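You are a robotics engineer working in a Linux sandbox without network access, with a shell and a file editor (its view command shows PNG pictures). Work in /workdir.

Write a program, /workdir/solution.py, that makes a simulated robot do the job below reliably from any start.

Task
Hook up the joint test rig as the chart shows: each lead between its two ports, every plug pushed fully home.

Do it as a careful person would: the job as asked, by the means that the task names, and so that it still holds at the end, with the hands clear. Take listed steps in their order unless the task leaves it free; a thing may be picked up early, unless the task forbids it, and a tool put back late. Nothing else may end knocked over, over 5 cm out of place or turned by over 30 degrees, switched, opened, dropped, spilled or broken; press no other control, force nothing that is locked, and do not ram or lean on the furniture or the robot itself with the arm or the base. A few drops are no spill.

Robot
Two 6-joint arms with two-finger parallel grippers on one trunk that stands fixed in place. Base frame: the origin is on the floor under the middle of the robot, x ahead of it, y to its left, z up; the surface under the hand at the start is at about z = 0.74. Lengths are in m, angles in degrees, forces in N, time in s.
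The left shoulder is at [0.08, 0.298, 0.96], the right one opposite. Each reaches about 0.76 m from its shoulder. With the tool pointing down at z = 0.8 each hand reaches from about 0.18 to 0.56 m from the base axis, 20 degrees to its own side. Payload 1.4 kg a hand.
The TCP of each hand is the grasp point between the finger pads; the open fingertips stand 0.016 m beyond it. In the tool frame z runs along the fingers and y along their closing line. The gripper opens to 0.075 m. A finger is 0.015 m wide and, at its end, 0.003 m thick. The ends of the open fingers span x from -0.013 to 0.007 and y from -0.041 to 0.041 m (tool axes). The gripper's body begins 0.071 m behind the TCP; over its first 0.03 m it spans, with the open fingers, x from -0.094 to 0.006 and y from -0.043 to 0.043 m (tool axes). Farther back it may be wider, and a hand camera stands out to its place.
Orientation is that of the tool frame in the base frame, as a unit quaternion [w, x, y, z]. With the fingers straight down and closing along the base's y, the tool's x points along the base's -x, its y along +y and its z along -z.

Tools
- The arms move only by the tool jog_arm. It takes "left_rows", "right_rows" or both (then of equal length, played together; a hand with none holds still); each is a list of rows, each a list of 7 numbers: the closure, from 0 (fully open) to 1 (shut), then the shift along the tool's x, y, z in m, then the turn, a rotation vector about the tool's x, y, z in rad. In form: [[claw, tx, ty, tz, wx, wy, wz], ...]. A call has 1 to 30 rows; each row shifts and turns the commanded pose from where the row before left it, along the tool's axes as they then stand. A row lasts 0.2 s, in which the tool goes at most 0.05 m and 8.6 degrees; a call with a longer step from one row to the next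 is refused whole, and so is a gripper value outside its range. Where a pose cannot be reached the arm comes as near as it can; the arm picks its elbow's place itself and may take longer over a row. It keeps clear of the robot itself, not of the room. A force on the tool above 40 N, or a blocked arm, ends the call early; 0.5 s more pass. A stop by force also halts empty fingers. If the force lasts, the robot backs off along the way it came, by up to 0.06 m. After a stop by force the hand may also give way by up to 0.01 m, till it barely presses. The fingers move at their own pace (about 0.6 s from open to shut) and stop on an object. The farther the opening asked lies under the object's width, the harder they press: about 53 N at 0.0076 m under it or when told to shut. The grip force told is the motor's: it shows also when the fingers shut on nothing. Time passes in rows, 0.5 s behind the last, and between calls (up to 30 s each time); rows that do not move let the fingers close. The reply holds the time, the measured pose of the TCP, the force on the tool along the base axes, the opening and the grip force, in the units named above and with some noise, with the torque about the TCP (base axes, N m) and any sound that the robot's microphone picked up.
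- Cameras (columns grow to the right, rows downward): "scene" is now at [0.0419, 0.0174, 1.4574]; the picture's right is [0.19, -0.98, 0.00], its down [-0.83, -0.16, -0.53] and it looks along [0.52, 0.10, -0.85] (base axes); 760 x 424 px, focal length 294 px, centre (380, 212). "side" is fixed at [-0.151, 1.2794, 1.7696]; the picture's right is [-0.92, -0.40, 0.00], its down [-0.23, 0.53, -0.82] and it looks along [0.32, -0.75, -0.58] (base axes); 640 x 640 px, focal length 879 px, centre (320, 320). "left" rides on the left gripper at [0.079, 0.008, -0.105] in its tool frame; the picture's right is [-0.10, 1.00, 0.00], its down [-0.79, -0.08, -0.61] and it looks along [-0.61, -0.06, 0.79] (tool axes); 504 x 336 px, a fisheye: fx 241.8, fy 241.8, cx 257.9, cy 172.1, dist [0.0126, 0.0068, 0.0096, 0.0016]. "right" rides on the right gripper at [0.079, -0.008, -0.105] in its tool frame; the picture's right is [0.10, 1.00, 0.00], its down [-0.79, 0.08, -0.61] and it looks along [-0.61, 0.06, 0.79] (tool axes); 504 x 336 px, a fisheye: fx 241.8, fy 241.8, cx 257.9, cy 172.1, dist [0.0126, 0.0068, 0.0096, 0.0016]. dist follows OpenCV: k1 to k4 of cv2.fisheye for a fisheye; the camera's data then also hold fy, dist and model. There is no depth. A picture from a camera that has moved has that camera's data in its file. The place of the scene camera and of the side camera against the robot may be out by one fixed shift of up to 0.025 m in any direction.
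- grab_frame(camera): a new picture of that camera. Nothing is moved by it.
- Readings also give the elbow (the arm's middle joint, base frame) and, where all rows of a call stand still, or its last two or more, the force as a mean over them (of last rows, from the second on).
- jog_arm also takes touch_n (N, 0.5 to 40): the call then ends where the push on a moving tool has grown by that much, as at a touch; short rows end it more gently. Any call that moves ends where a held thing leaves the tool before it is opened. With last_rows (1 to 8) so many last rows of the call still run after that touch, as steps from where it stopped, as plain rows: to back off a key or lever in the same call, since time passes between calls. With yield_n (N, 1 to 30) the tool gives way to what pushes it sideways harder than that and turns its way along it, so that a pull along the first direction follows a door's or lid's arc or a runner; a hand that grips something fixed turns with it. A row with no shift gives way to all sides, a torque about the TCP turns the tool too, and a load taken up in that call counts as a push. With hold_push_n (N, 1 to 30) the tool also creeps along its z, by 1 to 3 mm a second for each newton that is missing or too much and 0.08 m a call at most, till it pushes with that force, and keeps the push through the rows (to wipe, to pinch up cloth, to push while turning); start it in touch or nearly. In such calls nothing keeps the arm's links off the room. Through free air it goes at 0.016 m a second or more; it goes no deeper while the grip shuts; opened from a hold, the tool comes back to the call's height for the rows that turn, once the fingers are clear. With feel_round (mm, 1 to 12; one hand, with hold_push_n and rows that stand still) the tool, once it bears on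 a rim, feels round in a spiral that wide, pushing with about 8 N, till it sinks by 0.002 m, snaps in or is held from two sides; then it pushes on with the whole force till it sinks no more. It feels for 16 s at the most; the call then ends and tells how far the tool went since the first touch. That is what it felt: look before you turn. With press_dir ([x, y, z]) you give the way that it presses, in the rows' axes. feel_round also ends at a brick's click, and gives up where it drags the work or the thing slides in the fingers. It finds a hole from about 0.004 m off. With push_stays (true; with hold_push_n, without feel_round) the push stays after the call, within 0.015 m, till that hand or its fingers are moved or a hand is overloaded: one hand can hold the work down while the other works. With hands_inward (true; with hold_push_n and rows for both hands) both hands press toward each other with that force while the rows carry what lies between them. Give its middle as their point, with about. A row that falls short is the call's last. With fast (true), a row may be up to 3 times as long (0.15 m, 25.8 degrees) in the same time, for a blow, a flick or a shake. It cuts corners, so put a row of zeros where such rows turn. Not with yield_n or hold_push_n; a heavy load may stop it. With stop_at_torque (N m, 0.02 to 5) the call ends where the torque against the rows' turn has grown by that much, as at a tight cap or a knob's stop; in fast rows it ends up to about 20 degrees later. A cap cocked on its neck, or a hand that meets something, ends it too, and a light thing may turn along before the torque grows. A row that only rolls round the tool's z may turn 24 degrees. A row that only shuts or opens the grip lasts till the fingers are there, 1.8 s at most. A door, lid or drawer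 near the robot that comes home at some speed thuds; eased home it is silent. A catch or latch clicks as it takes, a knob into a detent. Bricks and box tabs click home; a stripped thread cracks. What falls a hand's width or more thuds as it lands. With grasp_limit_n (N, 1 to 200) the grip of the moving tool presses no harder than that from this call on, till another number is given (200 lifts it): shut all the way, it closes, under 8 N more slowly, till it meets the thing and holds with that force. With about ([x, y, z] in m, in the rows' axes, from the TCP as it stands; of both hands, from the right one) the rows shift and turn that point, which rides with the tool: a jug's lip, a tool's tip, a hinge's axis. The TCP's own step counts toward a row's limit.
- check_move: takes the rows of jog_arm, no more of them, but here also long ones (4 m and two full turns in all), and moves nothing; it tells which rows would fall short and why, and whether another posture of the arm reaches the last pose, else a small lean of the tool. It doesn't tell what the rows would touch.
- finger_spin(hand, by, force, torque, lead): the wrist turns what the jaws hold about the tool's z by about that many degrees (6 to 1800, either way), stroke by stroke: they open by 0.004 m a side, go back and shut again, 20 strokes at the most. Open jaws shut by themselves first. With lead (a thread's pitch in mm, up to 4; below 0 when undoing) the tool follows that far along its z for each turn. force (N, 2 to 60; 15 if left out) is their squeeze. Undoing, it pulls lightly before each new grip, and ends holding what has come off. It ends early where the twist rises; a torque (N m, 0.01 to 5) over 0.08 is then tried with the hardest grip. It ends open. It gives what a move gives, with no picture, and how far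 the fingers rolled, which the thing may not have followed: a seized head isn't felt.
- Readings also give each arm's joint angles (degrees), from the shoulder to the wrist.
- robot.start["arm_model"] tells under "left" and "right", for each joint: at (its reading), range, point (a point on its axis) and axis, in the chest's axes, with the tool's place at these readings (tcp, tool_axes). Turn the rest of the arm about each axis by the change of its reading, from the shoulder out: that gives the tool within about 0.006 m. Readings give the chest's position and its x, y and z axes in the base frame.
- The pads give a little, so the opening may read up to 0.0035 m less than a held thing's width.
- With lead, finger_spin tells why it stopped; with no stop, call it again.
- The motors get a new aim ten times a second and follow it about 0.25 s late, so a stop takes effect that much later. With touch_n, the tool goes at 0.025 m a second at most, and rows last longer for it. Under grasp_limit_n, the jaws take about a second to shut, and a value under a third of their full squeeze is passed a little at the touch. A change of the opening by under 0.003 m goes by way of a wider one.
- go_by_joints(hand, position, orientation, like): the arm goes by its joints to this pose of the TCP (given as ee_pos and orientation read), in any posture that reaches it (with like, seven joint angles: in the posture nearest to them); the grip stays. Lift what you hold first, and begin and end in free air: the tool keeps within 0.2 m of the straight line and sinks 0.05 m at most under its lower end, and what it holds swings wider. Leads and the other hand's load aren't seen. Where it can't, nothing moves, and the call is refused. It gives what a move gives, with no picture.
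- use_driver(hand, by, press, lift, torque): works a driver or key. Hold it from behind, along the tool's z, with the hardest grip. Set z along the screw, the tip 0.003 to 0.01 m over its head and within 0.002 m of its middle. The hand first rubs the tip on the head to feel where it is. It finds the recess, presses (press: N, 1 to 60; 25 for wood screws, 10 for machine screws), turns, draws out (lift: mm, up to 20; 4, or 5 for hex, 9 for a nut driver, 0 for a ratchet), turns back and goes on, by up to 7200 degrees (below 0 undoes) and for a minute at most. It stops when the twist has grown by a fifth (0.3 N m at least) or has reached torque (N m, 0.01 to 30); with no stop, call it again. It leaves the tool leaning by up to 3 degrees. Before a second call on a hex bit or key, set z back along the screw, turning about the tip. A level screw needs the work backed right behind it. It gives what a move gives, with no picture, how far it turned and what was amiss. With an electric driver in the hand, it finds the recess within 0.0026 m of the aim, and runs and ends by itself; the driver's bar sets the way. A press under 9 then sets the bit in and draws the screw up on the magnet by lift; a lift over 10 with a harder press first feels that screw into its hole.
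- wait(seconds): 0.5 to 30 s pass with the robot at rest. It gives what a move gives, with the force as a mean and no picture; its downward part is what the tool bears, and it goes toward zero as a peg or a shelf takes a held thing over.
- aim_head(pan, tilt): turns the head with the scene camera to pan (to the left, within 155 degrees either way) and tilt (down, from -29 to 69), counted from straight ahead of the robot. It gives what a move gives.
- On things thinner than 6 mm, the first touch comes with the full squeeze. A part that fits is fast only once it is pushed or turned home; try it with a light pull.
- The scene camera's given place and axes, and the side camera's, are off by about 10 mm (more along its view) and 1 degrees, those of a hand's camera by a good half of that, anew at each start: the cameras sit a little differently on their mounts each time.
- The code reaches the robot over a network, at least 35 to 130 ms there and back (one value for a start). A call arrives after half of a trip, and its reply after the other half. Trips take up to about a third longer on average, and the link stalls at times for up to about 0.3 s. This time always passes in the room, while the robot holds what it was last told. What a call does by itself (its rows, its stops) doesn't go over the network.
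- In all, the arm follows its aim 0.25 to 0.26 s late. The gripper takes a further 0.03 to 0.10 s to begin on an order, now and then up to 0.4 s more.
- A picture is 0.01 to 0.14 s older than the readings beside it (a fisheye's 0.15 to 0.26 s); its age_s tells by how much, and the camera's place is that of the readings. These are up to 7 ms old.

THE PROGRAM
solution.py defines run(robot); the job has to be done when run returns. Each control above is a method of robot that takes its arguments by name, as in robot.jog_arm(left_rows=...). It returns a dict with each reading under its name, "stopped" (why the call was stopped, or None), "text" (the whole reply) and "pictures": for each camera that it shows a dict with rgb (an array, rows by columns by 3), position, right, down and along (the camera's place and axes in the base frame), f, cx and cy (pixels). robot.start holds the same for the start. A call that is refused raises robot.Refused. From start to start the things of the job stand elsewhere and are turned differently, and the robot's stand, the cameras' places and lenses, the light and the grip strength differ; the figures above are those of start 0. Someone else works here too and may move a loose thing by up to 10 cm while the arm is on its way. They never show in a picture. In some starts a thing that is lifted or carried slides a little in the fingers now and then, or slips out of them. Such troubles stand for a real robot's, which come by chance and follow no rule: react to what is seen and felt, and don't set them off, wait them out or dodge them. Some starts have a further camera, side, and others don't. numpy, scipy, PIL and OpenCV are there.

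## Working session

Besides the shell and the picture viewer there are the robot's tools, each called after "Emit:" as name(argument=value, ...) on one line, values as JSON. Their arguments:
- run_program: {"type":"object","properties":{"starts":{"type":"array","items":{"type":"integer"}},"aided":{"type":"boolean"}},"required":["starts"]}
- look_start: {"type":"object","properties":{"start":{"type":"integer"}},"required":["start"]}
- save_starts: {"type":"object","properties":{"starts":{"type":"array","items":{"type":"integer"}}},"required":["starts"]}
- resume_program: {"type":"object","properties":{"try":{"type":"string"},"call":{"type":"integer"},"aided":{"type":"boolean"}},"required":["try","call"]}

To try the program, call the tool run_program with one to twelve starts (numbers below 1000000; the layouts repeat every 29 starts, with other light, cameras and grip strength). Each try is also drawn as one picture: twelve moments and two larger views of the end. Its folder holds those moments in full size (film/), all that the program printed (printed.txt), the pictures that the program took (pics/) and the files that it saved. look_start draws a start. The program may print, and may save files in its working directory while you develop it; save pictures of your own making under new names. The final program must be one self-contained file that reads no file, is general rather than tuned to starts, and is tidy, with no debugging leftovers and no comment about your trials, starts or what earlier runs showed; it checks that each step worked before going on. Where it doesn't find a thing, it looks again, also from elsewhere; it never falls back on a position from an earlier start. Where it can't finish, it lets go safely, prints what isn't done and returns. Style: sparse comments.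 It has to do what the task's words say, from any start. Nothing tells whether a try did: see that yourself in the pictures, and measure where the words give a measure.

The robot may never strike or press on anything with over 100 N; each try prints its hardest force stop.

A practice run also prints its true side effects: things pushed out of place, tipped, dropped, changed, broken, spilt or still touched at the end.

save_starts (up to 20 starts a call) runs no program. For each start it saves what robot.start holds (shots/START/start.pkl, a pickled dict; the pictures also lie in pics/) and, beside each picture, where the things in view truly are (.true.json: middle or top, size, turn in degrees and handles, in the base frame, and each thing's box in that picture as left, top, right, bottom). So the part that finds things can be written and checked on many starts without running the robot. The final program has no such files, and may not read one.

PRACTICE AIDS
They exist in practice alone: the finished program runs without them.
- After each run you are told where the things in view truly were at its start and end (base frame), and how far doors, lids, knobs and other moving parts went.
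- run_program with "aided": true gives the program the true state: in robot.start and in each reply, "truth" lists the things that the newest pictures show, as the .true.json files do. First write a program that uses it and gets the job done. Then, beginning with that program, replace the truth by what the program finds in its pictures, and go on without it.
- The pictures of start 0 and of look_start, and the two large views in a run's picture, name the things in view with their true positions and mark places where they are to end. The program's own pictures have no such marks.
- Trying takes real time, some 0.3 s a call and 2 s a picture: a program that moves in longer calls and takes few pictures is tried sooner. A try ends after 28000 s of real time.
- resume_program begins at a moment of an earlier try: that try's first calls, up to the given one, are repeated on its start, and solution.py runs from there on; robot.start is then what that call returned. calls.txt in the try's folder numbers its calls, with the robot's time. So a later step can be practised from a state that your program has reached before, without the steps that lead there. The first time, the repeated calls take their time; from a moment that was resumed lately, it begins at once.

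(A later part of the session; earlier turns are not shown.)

```bash
cd /workdir && sed -n 340,660p src/h_job.py
```

```text
    def carry(self, arm, held, goal, height):
        """Takes the hand to goal, with the plug passing at this height."""
        x, _, z = (goal @ held)[:3, 3]
        first = self.lift_off(arm, held, height) if (arm.tool() @ held)[2, 3] < height + 0.05 else ()
        arm.move(*first, pose((min(0, -50 * MM - x), 0, height - z)) @ goal, goal, speed=0.08)

    def aloft(self, arm, held, x, y, z, yaw, pitch):
        """The hand's pose that holds the plug so, turned and shifted toward the shoulder as far as the arm needs."""
        radial = np.array([x, y, z]) - arm.shoulder()
        turn = np.clip(np.arctan2(radial[1], radial[0]), -30 * DEG, 30 * DEG) - yaw
        for step in range(30):
            tool = pitched(x, y - np.sign(radial[1]) * 0.01 * max(step - 6, 0), z, yaw + turn * min(step / 6, 1), pitch) @ inverse(held)
            if arm.ease(tool) > 8 * DEG:
                return tool
        raise Trouble('out of reach')

    def draw_out(self, arm, held, end, y, side, inward):
        """Lifts a lead till its other end, which lies at end, hangs free, and lays it down again as a U.

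        The held plug comes down at y and the other one further inward; side is 1 if the left one is held."""
        here = arm.tool() @ held
        top = np.clip(end[0] + 0.04, -0.13, HANG_X), np.clip(end[1], here[1, 3] - 0.1, here[1, 3] + 0.1)
        hang = HANG_X, y - side * inward
        at = functools.partial(self.aloft, arm, held)
        arm.move(*self.lift_off(arm, held, 0.09), at(-0.12, (here[1, 3] + top[1]) / 2, 0.25, yaw_of(here) / 2, 30 * DEG),
                 at(*top, 0.4, 0, 50 * DEG), speed=0.09)
        arm.glide(at(*top, HANG_Z, 0, HANG_PITCH), 0.06)
        peek('top')
        arm.glide(at(*hang, HANG_Z, 0, HANG_PITCH), 0.08)
        peek('hang')
        arm.move(at(*hang, 0.43, 0, HANG_PITCH), speed=0.02)
        peek('down')
        arm.move(at(-0.105, y - 0.2 * side * inward, 0.3, side * 20 * DEG, 20 * DEG), at(-0.1, y + 0.01 * side, 0.15, side * 20 * DEG, 0),
                 at(-0.07, y, 0.07, 0, 0), speed=0.08)

    def choose_place(self, arm, held, costs):
        """The hand's pose that lays the held plug at the cheapest of PLACES that it can reach."""
        def resting(middle, yaw):
            tool = lying(middle, yaw) @ inverse(held)
            tool = tool @ pose(axes=rotation([0, tilt_of(tool) - np.clip(tilt_of(tool), 0, 45 * DEG), 0]))
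            lowest = min(apply(tool @ held, [(0, 0, 0), (-BODY_LENGTH, 0, 0)])[:, 2].min() - HALF_WIDTH,
                         apply(tool, HAND_POINTS)[:, 2].min() - 2 * MM)
            return raised(tool, -lowest)

        here = arm.tool() @ held
        best = np.inf, resting((min(body_middle(here)[0], -0.075), body_middle(here)[1], HALF_WIDTH), yaw_of(here))
        costs = costs + np.minimum(self.reaches[arm].places, 3)
        options = sorted((cost + abs(yaw) / 40, index, yaw) for index, cost in enumerate(costs) for yaw in range(-150, 151, 30))
        for cost, index, yaw in options[:900]:
            if cost > best[0]:
                break
            tool = resting(PLACES[index], yaw * DEG)
            best = min(best, (cost + reach_cost(arm, tool, self.seated), tool), key=lambda option: option[0])
        return best[1]

    def lay_down(self, arm, plug, held, tool, lowest):
        log('  lay down at', fmt(tool @ held))
        height = np.interp(np.linalg.norm((tool - arm.tool())[:2, 3]), (0.04, 0.12), (lowest, 2 * lowest))
        self.carry(arm, held, raised(tool, 0.6 * lowest), height)
        arm.move(raised(tool, 4 * MM), speed=0.025)
        self.plugs.append(Plug(plug.colour, tool @ held, REMEMBERED))
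        self.plugs[-1].failures = plug.failures[-1:] if np.linalg.norm(self.plugs[-1].middle - plug.middle) < 0.02 else []
        arm.grip(38 * MM)
        arm.move(raised(arm.tool(), 20 * MM), speed=0.05)
        arm.set_opening(65 * MM)

    def withdraw(self, arm):
        """Lets go of whatever the hand holds and takes the arm out of the head's view."""
        for back in () if arm.parked else (1, 0, 2):
            try:
                if arm.opening < 25 * MM and arm.claw > 0.97:
                    x, y, z = arm.tool()[:3, 3]
                    if z > 0.07 and arm.opening > 2 * MM and back == 1:
                        arm.move(pose((min(x, -0.1), y, 0.04), hand_axes(heading_of(arm.tool()), 20 * DEG)), speed=0.08, strict=False)
                    arm.grip(arm.opening + 14 * MM)
                tool = arm.tool()
                if tool[2, 3] < 0.2:
                    arm.move(pose((-8 * MM * back, 0, 30 * MM)) @ tool,
                             pose((-30 * MM * back, 0, max(0.17 - tool[2, 3], 0.04))) @ tool, strict=False)
                arm.park()
                return
            except Trouble as trouble:
                log('TROUBLE withdrawing', trouble)

    def push(self, arm, held, place, forces):
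        """Commands that keep the held plug level at place while it pushes with each of these forces."""
        return [arm.pressing(pose(place) @ inverse(held), force * PUSH_WAY, place + (6 * MM, 0, 0)) for force in forces]

    def inserts(self, arm, held, port):
        tool = pose(port_point(port)) @ inverse(held)
        return 20 * DEG < tilt_of(tool) < 51 * DEG and tool[1, 1] > 0 and clearance(tool, self.seated) > -MM and arm.ease(tool) > DEG

    def enter(self, arm, colour, held, mouth):
        """Feeds the nose into a port, on a line along which the shoulder keeps turning one way."""
        radial = mouth - arm.shoulder()
        angle = np.arctan2(radial[1], radial[0])
        way = np.array([1, -np.copysign(np.tan(max(0, 20 * DEG - abs(angle))), angle), 0])

        def goal(depth):
            return pose(mouth + depth * MM * way - (NOSE_LENGTH, 0, 0)) @ inverse(held)

        arm.move(goal(-24), speed=0.05)
        for depth in (-18, -14, -10):
            arm.creep(goal(depth))
        held, _ = self.measure_grip(arm, colour, held)
        for depth in (-7, -4, -2):
            arm.creep(goal(depth))
        log('  before', ((arm.tool() @ held)[:3, 3] - mouth) / MM)
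        arm.creep(goal(2), 0.5)
        log('  land', ((arm.tool() @ held)[:3, 3] - mouth) / MM)
        arm.play([q + arm.lag for q in self.push(arm, held, mouth - (8 * MM, 0, 0), (1, 2, 3, 4, 5))])
        arm.play(shaken(self.push(arm, held, mouth - (6 * MM, 0, 0), (5, 6, 7, 7, 7))))
        return self.measure_grip(arm, colour, held)

    def push_home(self, arm, colour, held, port, pushes, again=False):
        """Pushes till the plug snaps in, then tries it with a light pull; True if it stays in the port.

        One that stays without a snap will be pushed again with a fresh grip."""
        self.suspects.add(port)
        home = port_point(port) - (1.5 * MM, 0, 0)
        snaps = arm.sounds.count('snap')
        for force, shake in pushes:
            rise, stay, fall = (self.push(arm, held, home, forces)
                                for forces in (np.linspace(8, force, 5), [force] * 5, np.linspace(force, 0, 7)))
            with contextlib.suppress(Trouble):
                arm.play(rise + (shaken(stay) if shake else stay) + fall)
            snapped = arm.sounds.count('snap') > snaps
            log('  push', force, snapped)
            if snapped:
                break
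        arm.play(self.push(arm, held, home, (-2, -4, -5, -5, -5, -5)))
        if self.measure_grip(arm, colour, held)[1][0, 3] < (-5.5 if snapped or again else -4) * MM:
            return False
        if snapped or again:
            self.seated.add(port)
        else:
            self.doubt(port)
        with contextlib.suppress(Trouble):
            arm.play(self.push(arm, held, home, (0, 4, 8, 12, 12, 12, 8, 4, 0)))
        return True

    def insert(self, arm, colour, held, port):
        self.suspects.add(port)
        arm.settle()
        held, _ = self.measure_grip(arm, colour, held)
        for attempt, offset in enumerate(ENTRY_OFFSETS):
            if not self.inserts(arm, held, port):
                raise Trouble('the plug sits askew in the fingers')
            mouth = port_point(port) + offset
            held, place = self.enter(arm, colour, held, mouth)
            depth = place[0, 3]
            inside = depth > -10.2 * MM or attempt == 1 and np.linalg.norm(place[1:3, 3] - mouth[1:]) < 3 * MM
            if inside and self.push_home(arm, colour, held, port, PUSHES if depth > -8.3 * MM else PUSHES[:1]):
                return
            arm.play(self.push(arm, held, mouth - (15 * MM, 0, 0), (2, 0, -2, -3, -1, 0)))
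            if depth < -10.2 * MM:
                held = pose(-np.clip(depth + NOSE_LENGTH - 0.3 * MM, -2 * MM, 2 * MM) * unit(held[:3, 3] - arm.mount[:3, 3])) @ held
        raise Trouble('the plug does not enter')

    def unplug(self, arm, held, port):
        for most in (15, 22, 30):
            arm.play(self.push(arm, held, port_point(port) - (10 * MM, 0, 0), -np.r_[np.linspace(0, most, 8), [most] * 3]))
            log('  pull', most, fmt(arm.tool() @ held))
            if (arm.tool() @ held)[0, 3] < -NOSE_LENGTH:
                arm.aim, arm.sounds = arm.q, ''
                return
        arm.play(self.push(arm, held, port_point(port), (-15, -5, 0, 8, 12, 12, 6, 0)))
        raise Trouble('the plug does not come out')

    def deliver(self, plan, arm, plug, held, port):
        """Puts the held plug into its port, or else its whole lead within the other hand's reach; False if it does neither."""
        if plug.socket and self.push_home(arm, plug.colour, held, port, PUSHES[:3], again=True):
            return True
        front = pose(port_point(port) - (40 * MM, 0, 0)) @ inverse(held)
        if self.free_count(plug.colour) == 2:
            end = (plan.partner(plug) or plug).middle
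            cost, inward = plan.landing(arm, port, plan.connected)
            if cost == np.inf or not self.inserts(arm, held, port):
                tool = self.choose_place(arm, held, plan.place_costs(plug, port, True))
                self.draw_out(arm, held, end, (tool @ held)[1, 3], side_of(port), 0.09)
                self.lay_down(arm, plug, held, tool, 40 * MM)
                return True
            log('  landing', round(float(cost), 2), round(inward, 2))
            self.draw_out(arm, held, end, PORTS[port], side_of(port), inward)
            arm.move(front, speed=0.08)
        elif self.inserts(arm, held, port):
            self.carry(arm, held, front, np.interp(abs(plug.pose[1, 3] - PORTS[port]), (0.03, 0.12), (0.06, 0.1)))
        else:
            return False
        self.insert(arm, plug.colour, held, port)
        return True

    def take(self, arm, plug, port):
        """Fetches a plug. One in a socket is pulled, unless it is only due for a second push."""
        socket = plug.socket
        self.seated.discard(socket)
        try:
            grip, held = self.fetch(arm, plug, port)
            if plug.socket and not (socket in self.unsure and self.doubts[socket] % 2):
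                self.unplug(arm, held, socket)
                plug.pose, plug.socket = arm.tool() @ held, None
        except Trouble:
            if plug.socket:
                self.seated.add(socket)
            if not plug.socket or len(plug.failures) > 3:
                self.unsure.pop(socket, None)
            raise
        self.unsure.pop(socket, None)
        return grip, held

    def handle(self, plan, arm, plug, port):
        """Takes a plug to a port; failing that, lays it down where that will be easier."""
        grip, held = self.take(arm, plug, port)
        self.plugs = [other for other in self.plugs if other.colour != plug.colour]
        self.searched = False
        try:
            if grip.inserts and self.deliver(plan, arm, plug, held, port):
                return
        except Trouble as trouble:
            log('  giving up:', trouble)
            if arm.opening < 2 * MM or arm.claw < 1:
                return
        tool = self.choose_place(arm, held, plan.place_costs(plug, port, False))
        self.lay_down(arm, plug, held, tool, (18 if grip.tail else 40) * MM)

    def start_over(self, plan, lead, cost):
        """The step that pulls a lead's one seated plug to lift the lead anew, if it lies looped or resists; else None."""
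        socket = next(port for port in CHART[lead] if port in self.seated)
        curl = side_of(socket) * cable_curl(plan.scene, lead, pose(port_point(socket)))
        log('  curl', round(curl / DEG))
        if self.restarts[lead] == MOST_RESTARTS or 0 <= curl < 250 * DEG and cost < np.inf and self.attempts[lead] <= 3:
            return None
        port = plan.free_ports(lead)[0] if curl < 0 or curl == 0 and self.restarts[lead] % 2 else socket
        self.restarts[lead] += 1
        self.attempts[lead] = 0
        arm = min(self.arms, key=lambda arm: self.reaches[arm].ports[socket]
                  + min(self.reaches[arm].ports[port] + plan.landing(arm, port, plan.connected)[0], 5))
        return arm, Plug(lead, pose(port_point(socket)), socket=socket), port

    def next_step(self, plan):
        """(arm, plug, port), or None. Doubtful plugs come first, then a lead that has been begun."""
        if self.unsure:
            port, plug = next(iter(self.unsure.items()))
            failed = [arm for arm, _ in plug.failures]
            return min(self.arms, key=lambda arm: self.reaches[arm].ports[port] + failed.count(arm)), plug, port
        begun = [lead for lead in CHART if self.free_count(lead) == 1]
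        log('  order', round(float(plan.rest(plan.connected)[0]), 1), ' '.join(plan.rest(plan.connected)[1]))
        for lead in begun + [lead for lead in plan.rest(plan.connected)[1] if lead not in begun]:
            cost, step = plan.first_step(lead, plan.connected)
            restart = lead in begun and self.start_over(plan, lead, cost)
            if restart or cost < np.inf and self.attempts[lead] < MOST_ATTEMPTS:
                return restart or step
        return None

    def step(self):
        """Does the next thing; False if there is nothing to be done."""
        scene, loose = self.survey()
        if len(loose) + len(self.seated) < len(PORTS) and not self.searched:
            self.searched = True
            self.search()
            return True
        plan = Plan(self.reaches, scene, loose, self.seated)
        step = self.next_step(plan)
        if step is None:
            return False
        arm, plug, port = step
        log(arm.side, plug.colour, port, fmt(plug.pose))
        self.attempts[plug.colour] += 1
        self.handle(plan, *step)
        if port in self.seated:
            self.attempts[plug.colour] = 0
        return True

    def missing(self):
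        return [port for port in PORTS if port not in self.seated or port in self.unsure]

    def work(self):
        """Goes on till all plugs have been seen to be home, or till fresh looks bring no way forward."""
        self.locate_rig()
        stalls = 0
        for _ in range(MOST_STEPS):
            try:
                everything = not self.missing() or any('pop' in arm.sounds for arm in self.arms)
                self.inspect(self.suspects | self.seated if everything else self.suspects - self.seated)
                if everything and not self.missing():
                    return
                if not self.step():
                    stalls += 1
                    if stalls > MOST_STALLS:
                        return
                    self.inspect(PORTS)
                    self.plugs, self.searched, self.attempts = [], False, dict.fromkeys(CHART, 0)
            except Trouble as trouble:
                log('TROUBLE', str(trouble)[:70])
            for arm in self.arms:
                self.withdraw(arm)


def run(robot):
    job = Job(robot)
    try:
        job.work()
    except Trouble as trouble:
        print('Stopped:', trouble)
    finally:
        for arm in job.arms:
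            if arm.tracker:
                job.withdraw(arm)
    missing = [f'{LEAD_OF[port]} lead at {port}' for port in job.missing()]
    print('Not done: ' + ', '.join(missing) if missing else 'All ten plugs are home.')
```

```bash
cd /workdir && cat dig.sh && sh dig.sh 029 "167 196 92 107" | cut -c1-170 | head -230
```

```text
for s in $2; do echo; echo -n "== $s"; grep -E '^(left|right|TROUBLE|  giving|  lay|  landing|  grip|    heard|Trace)' runs/$1_start$s/log.txt | cut -c1-62 | sed 's/ 8.[34] 0.0 0.0//; s/\.[0-9] / /g; s/\.[0-9]\]/]/; s/  grip 0 1.*//;s/  */ /g' | awk '/^(left|right)/{printf "\n"} length($0){printf "%s |", $0}' | cut -c1-200; done

== 167
left orange MOTOR [-86 172 -4] | grip 0 0.83 [0. 0. 0.02 0.02] | landing 0 0.11 |
left orange X1 [-129 45 -53] | grip 0 2.95 [0. 0.47 0.96 0.97] |
left grey BRAKE [-76 264 52] | landing 0.09 0.1 |
left grey X3 [-138 42 -45] | grip 2 1.02 [0. 0. 0.05 0.05] |
right green X2 [-49 -159 30] | grip 0 0 [0. 0. 0. 0.] | lay down at [-164 10 0] |
right blue SUPPLY [-73 -50 -11] | grip 0 0 [0. 0. 0. 0.] | landing 0.25 0.11 |
right blue X5 [-118 -163 26] | grip 1 1 [0. 0. 0. 0.] |
left green X2 [-91 39 34] | grip 0 0 [0. 0. 0. 0.] | landing 0.18 0.14 |
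left green ENCODER [-139 182 41] | grip 0 0.81 [0. 0. 0. 0.] |
right yellow X4 [-131 -260 -90] | grip 4 2 [0.13 0.07 1. 0.14] | landing 1.42 0.15 | giving up: the plug does not enter | lay down at [-134 -40 0] | heard: pop |
right yellow X4 [-134 -40 0] |TROUBLE the plug is not where it was |
right yellow STOP [-115 -51 4] | grip 7 2.13 [0 0.12 0.17 0. ] | landing 0 0.11 |
right yellow X4 [-132 -43 49] | grip 7 2.09 [0.21 0.19 0 0. ] |

== 196
left orange MOTOR [-86 173 -8] | grip 0 0.91 [0. 0.04 0.04 0.05] | landing 0 0.11 | giving up: stopped in row 9 (left hand): the held thing left |
left orange MOTOR [-79 184 4] | grip 0 0.97 [0. 0.04 0.07 0.07] | landing 0 0.11 |
left orange X1 [-137 94 -49] | grip 0 0.97 [0. 0.04 0.08 0.08] |
right blue SUPPLY [-75 -50 -11] | grip 0 0 [0. 0. 0. 0.] | landing 0.01 0.11 |
right blue X5 [-143 -145 45] | grip 2 1.06 [0. 0.07 0. 0.07] |
left grey BRAKE [-63 242 15] |TROUBLE the plug is not where it was |
left grey BRAKE [-79 268 56] | grip 5 1.56 [0. 1. 0. 0.] |TROUBLE the plug was lost from sight |
left grey BRAKE [-86 269 9 -0 1 64] | grip 2 3.48 [0.05 1. 0. 1. ] | landing 0 0.11 | giving up: the plug does not enter | lay down at [-84 180 0] |
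left grey BRAKE [-84 180 0] | grip 0 0.81 [0. 0. 0.01 0.01] | landing 0 0.11 |
left grey X3 [-143 38 -53] | grip 0 0.82 [0. 0.01 0. 0.02] |
right green X2 [-50 -161 26] | grip 0 0.85 [0.01 0. 0. 0.01] | giving up: stopped in row 9 (right hand): the held thing lef |
right green X2 [-56 -150 34] | grip 0 0.81 [0. 0. 0. 0.] | landing 5.34 0.07 |
left green ENCODER [-101 155 34] | grip 4 1.53 [0. 1. 0. 0.03] |
right yellow X4 [-127 -315 -64] | grip 8 4.42 [0.03 0.11 0 0.12] | lay down at [-84 -190 0] |
right yellow STOP [-135 -193 135] | grip 16 5.53 [0.01 1. 0.04 0 ] | lay down at [-142 -183 -60] |
right yellow STOP [-158 -209 -75] | grip 14 4.91 [0 0.01 0.08 0.11] | lay down at [-67 -193 -60] |
right yellow X4 [-67 -193 -60] | landing 0.92 0.11 |
left yellow STOP [-173 -172 -102] | lay down at [-164 -100 0] |
right yellow STOP [-164 -100 0] |TROUBLE the plug is not where it was |
right yellow STOP [-155 -118 -67] | grip 10 4.23 [0.07 0.06 0.16 0.16] | lay down at [-84 -180 0] |
right yellow STOP [0 -44 35 0 0 0] | heard: pop | landing 0 0.11 |
right yellow X4 [-144 -56 98] |

== 92
left orange MOTOR [-45 157 -19] | grip 0 0 [0. 0. 0. 0.] | landing 0.02 0.11 |
left orange X1 [-138 148 -30] |
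left grey BRAKE [-154 283 83] |TROUBLE the plug is not where it was |
left grey BRAKE [-148 250 79] | grip 14 4 [0. 0. 0. 0.] | lay down at [-75 195 8 -0 0 90] |
left grey BRAKE [-72 218 64] | grip 0 0.88 [0. 0. 0. 0.] | landing 0 0.11 |
left grey X3 [-133 38 -49] | grip 0 0.81 [0. 0. 0. 0.01] |
left green X2 [-134 -184 -26] | grip 0 0 [0. 0. 0. 0.] | landing 0.34 0.15 |
left green ENCODER [-137 197 45] | grip 0 0.82 [0. 0.01 0. 0.01] |
right yellow STOP [-53 -307 -4] | grip 1 1.85 [0.08 0.15 0.15 0.16] | landing 0.33 0.07 |
right yellow X4 [-132 -57 45] | grip 7 2.37 [0 1. 0.17 0. ] |
right blue X5 [-94 8 53] | grip 0 0.85 [0. 0.02 0.01 0.03] | landing 0.18 0.14 | giving up: the plug does not enter | lay down at [-84 -90 0] |
right blue SUPPLY [-147 -241 -37] | grip 0 0.83 [0. 0. 0.02 0.02] | landing 0.81 0.15 |
right blue X5 [-150 -129 53] |

== 107
left orange X1 [-93 0 -15] | grip 0 0.81 [0. 0. 0.01 0.01] | landing 0 0.11 |
left orange MOTOR [-118 219 34] | grip 0 0 [0. 0. 0. 0.] |
left grey BRAKE [-9 231 11] | grip 6 1.79 [0. 0. 0 0. ] | landing 0.06 0.12 |
left grey X3 [-156 44 -45] | grip 4 1.41 [0. 0. 1. 0.] |
left green X2 [-117 -155 -8] | grip 0 0 [0. 0. 0. 0.] | landing 1.45 0.14 |
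left green ENCODER [-148 203 45] | grip 0 0 [0. 0. 0. 0.] |
left blue SUPPLY [-45 -48 -30] | grip 0 0.89 [0. 0. 0. 0.] | lay down at [-164 -220 0] |
right blue SUPPLY [-164 -220 0] | grip 0 0.84 [0. 0.01 0.01 0.02] | landing 0.05 0.11 |
right blue X5 [-136 -162 26] | grip 7 1.81 [0. 0.02 1. 0. ] | heard: pop | giving up: the plug does not enter | lay down at [-134 -130 0] |
right blue X5 [-120 -119 41] | grip 0 0 [0. 0. 0. 0.] |
right yellow STOP [-61 -216 -19] | grip 1 1.29 [0. 0.08 0.11 0.11] | landing 0 0.11 |
left yellow X4 [-115 -41 37] | grip 1 1.51 [0.03 0.11 0.11 0.12] |
```

View /workdir/start0/pics/000_scene.png

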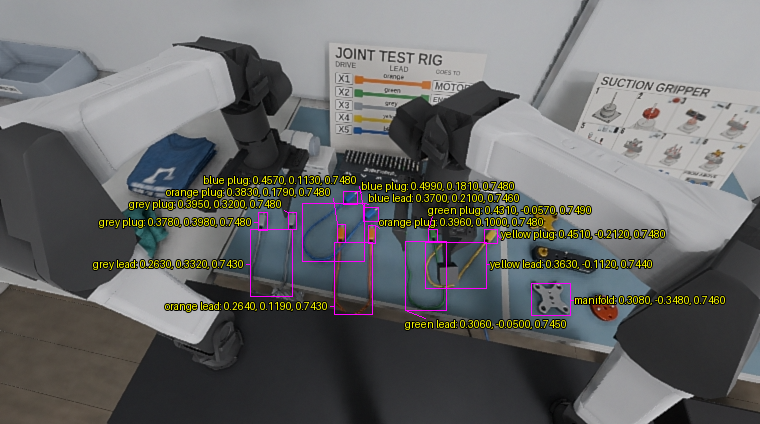

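```bash
cd /workdir && ls && ls shots | tr '\n' ' ' && ls runs | tail -15 && nproc && free -g
```

```text
__pycache__
an1.py
an2.py
ba.py
clean.pkl
dev1.py
dev2.py
dev3.py
dev4.py
dev5.py
dev6.py
dev7.py
dev8.py
dev_a.py
dev_collect.py
dev_head.py
dev_probe.py
dev_repush.py
dev_repush2.py
dev_repush3.py
dig.sh
edit.py
geo0.py
geo1.py
geo2.py
heads.pkl
kin.py
landings.pkl
lib.py
mk.sh
mon.sh
mon.txt
mont.py
obs.pkl
pics
runs
sh2.py
shots
show.py
sim
solution.py
src
src_v1
src_v2
src_v3
src_v4
src_v5
src_v6
src_v7
start0
t1.py
t10.py
t11.py
t12.py
t13.py
t14.py
t15.py
t16.py
t17.py
t18.py
t19.py
t2.py
t20.py
t21.py
t22.py
t23.py
t3.py
t30.py
t31.py
t32.py
t4.py
t40.py
t41.py
t42.py
t5.py
t50.py
t51.py
t52.py
t53.py
t54.py
t6.py
t60.py
t61.py
t62.py
t63.py
t64.py
t7.py
t70.py
t71.py
t72.py
t73.py
t74.py
t75.py
t8.py
t9.py
trace_dev.py
traces.pkl
v
0 1 10 11 12 13 14 15 16 17 18 19 2 20 21 22 23 24 25 26 27 28 3 4 5 6 7 8 9 028_start88
028_start89
028_start91
029_start105
029_start107
029_start112
029_start117
029_start120
029_start134
029_start141
029_start167
029_start196
029_start225
029_start90
029_start92
2
               total        used        free      shared  buff/cache   available
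Mem:               3           0           3           0           0           3
Swap:              0           0           0
```

```bash
cd /workdir && cat edit.py && awk 'length($0)>120 {print FILENAME":"FNR": "length($0)}' src/*.py | wc -l && awk 'length($0)>120 {print FILENAME":"FNR": "$0}' src/*.py; python -c "import pyflakes" ; python -c "import pycodestyle"; python --version
```

```text
def sub(path, pairs):
    s=open(path).read()
    for a,b in pairs:
        assert s.count(a)==1,(s.count(a),a)
        s=s.replace(a,b)
    open(path,'w').write(s)
41
src/a_base.py:205:             weighted = slope.T * weight - np.outer(slope.T @ weight, weight) * swell ** 2 / (1 + swell ** 2 * weight.sum())
src/d_plugs.py:15:     [(x, 0, 6) for x in (-6, -12, -18, -24)], [(x, 0, 0) for x in (-34, -36, -38)], [(-38, -11, 0), (-38, 11, 0), (-50, 0, 0)],
src/d_plugs.py:80:         picture.layers[colour] = np.dstack([picture.maps[colour], others, picture.maps['black'], np.log(picture.rgb.mean(2) + 20)])
src/d_plugs.py:94:     inner, outer, far, top, relief, beside, cable, ahead = np.split(values, np.cumsum([len(g) for g in groups[:-1]]), axis=1)
src/d_plugs.py:191:         on, *beside = (picture.sample(picture.project(apply(view, paths[:, :3] + k * aside)), shown) for k in (0, 1, -1))
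src/d_plugs.py:195:         _, distinct = np.unique(np.round(paths[:, :4] / (3 * MM, 3 * MM, 1, 8 * DEG)) @ (1e6, 1e3, 0, 1), return_index=True)
src/e_arm.py:155:                 self.note(self.robot.go_by_joints(hand=self.side, position=goal[:3, 3].tolist(), orientation=orientation))
src/e_arm.py:192:         q, miss = self.tracker.joints(tool, np.array([turn, 0.5, 1.7, 0.5, 1.57, np.clip(turn - heading_of(tool), -1.8, 1.8)]))
src/e_arm.py:194:         margins = np.r_[q - self.chain.limits[:, 0], self.chain.limits[:, 1] - q, q[2] - 52 * DEG, 15 * max(x - STAND_X, z - STAND_Z)]
src/e_arm.py:274:         picture.free = whole & 1 - cv2.dilate(gripper_mask(picture, self.mount, self.opening), np.ones((5, 5), np.uint8))
src/f_grips.py:20:     boxes = np.array(BULK + [((-0.06, PORTS[name] - HALF_WIDTH, 0.024), (0, PORTS[name] + HALF_WIDTH, PORT_Z + HALF_WIDTH))
src/f_grips.py:61:         self.cost = abs(corner + 21 * MM) / (20 * MM) + abs(tilt - 35 * DEG) * 2.5 if self.inserts else 0.5 + flipped + tail
src/f_grips.py:65:         self.shift, self.entry_opening = {STRAIGHT: (0, self.opening), BEHIND: (-BODY_LENGTH - MM - self.span[1], 13 * MM),
src/f_grips.py:97:         signs.append(ramp((picture.sample(pixels, picture.tint) - grey) @ (own - grey) / np.sum((own - grey) ** 2), 0.25, 0.1))
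src/g_plan.py:34:     return np.vstack([np.column_stack([-depth, (first + second + sign * width * (first - second)) / 2, 0 * depth])[::sign]
src/g_plan.py:142:         return np.vstack([points, COURSES[lead][distances(COURSES[lead], points) > 0.025]]) if len(points) else COURSES[lead]
src/g_plan.py:160:         costs = self.grip_costs(arm, plug) + sum(self.hindrance(plug, lead, lead in before - self.connected) for lead in CHART)
src/g_plan.py:169:             2.5 * cover(self.cable(lead), places, -side * LANDING_YAW, 0.038) if lead in before else 4 * self.litter(lead, places)
src/g_plan.py:187:                 ends = {arm: reach.ports[port] + (lifts and self.landing(arm, port, before)[0] + self.threading(plug, before))
src/g_plan.py:197:         return min(((min(self.first_step(lead, before)[0], 20) + self.rest(before | {lead})[0], [lead] + self.rest(before | {lead})[1])
src/g_plan.py:201:         """The cost of laying a plug, on its way to a port, at each of PLACES; lifted tells that the whole lead comes along."""
src/g_plan.py:210:                 costs += 5 * ramp(np.abs(y - other.middle[1]), 0.05, 0.03) * ramp(np.abs(x - other.middle[0]), 0.075, 0.055)
src/g_plan.py:212:             ends = [partner.middle] if partner else [port_point(name) for name in CHART[plug.colour] if name in self.seated]
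src/h_job.py:85:         for x, y, z, tilt in ((-0.2, 0.1, 0.13, 15), (-0.12, 0.14, 0.1, 35), (-0.17, 0.04, 0.12, 25), (-0.15, 0.2, 0.15, 10)):
src/h_job.py:101:             if any(off_ray(picture, middle, body_middle(pose(port_point(port)))) < 14 * MM for port in self.seated & set(CHART[colour])):
src/h_job.py:132:         note('survey', scene, loose=[(p.colour, p.pose) for p in loose], scores=' '.join(f'{p.colour[:3]}{p.score:.2f}' for p in loose if p.score < 0.7))
src/h_job.py:188:                     ports = [port for port, told in verdicts.items() if not any(told) and told.count(False) <= (port in self.seated)]
src/h_job.py:190:                         picture = self.overlook(arm, np.mean([port_point(port) for port in ports], axis=0) - (back, 0, 0), heading)
src/h_job.py:296:         """Shuts the fingers, gently at first; gives the plug's pose in the hand and whether a cable lies on its front."""
src/h_job.py:316:         """Takes the plug and draws it out from under what lies on it; gives the grip and the plug's pose in the hand."""
src/h_job.py:352:             tool = pitched(x, y - np.sign(radial[1]) * 0.01 * max(step - 6, 0), z, yaw + turn * min(step / 6, 1), pitch) @ inverse(held)
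src/h_job.py:365:         arm.move(*self.lift_off(arm, held, 0.09), at(-0.12, (here[1, 3] + top[1]) / 2, 0.25, yaw_of(here) / 2, 30 * DEG),
src/h_job.py:373:         arm.move(at(-0.105, y - 0.2 * side * inward, 0.3, side * 20 * DEG, 20 * DEG), at(-0.1, y + 0.01 * side, 0.15, side * 20 * DEG, 0),
src/h_job.py:388:         options = sorted((cost + abs(yaw) / 40, index, yaw) for index, cost in enumerate(costs) for yaw in range(-150, 151, 30))
src/h_job.py:402:         self.plugs[-1].failures = plug.failures[-1:] if np.linalg.norm(self.plugs[-1].middle - plug.middle) < 0.02 else []
src/h_job.py:414:                         arm.move(pose((min(x, -0.1), y, 0.04), hand_axes(heading_of(arm.tool()), 20 * DEG)), speed=0.08, strict=False)
src/h_job.py:431:         return 20 * DEG < tilt_of(tool) < 51 * DEG and tool[1, 1] > 0 and clearance(tool, self.seated) > -MM and arm.ease(tool) > DEG
src/h_job.py:497:                 held = pose(-np.clip(depth + NOSE_LENGTH - 0.3 * MM, -2 * MM, 2 * MM) * unit(held[:3, 3] - arm.mount[:3, 3])) @ held
src/h_job.py:502:             arm.play(self.push(arm, held, port_point(port) - (10 * MM, 0, 0), -np.r_[np.linspace(0, most, 8), [most] * 3]))
src/h_job.py:511:         """Puts the held plug into its port, or else its whole lead within the other hand's reach; False if it does neither."""
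src/h_job.py:567:         """The step that pulls a lead's one seated plug to lift the lead anew, if it lies looped or resists; else None."""
Python 3.13.15Traceback (most recent call last):
  File "<string>", line 1, in <module>
    import pyflakes
ModuleNotFoundError: No module named 'pyflakes'
Traceback (most recent call last):
  File "<string>", line 1, in <module>
    import pycodestyle
ModuleNotFoundError: No module named 'pycodestyle'
```

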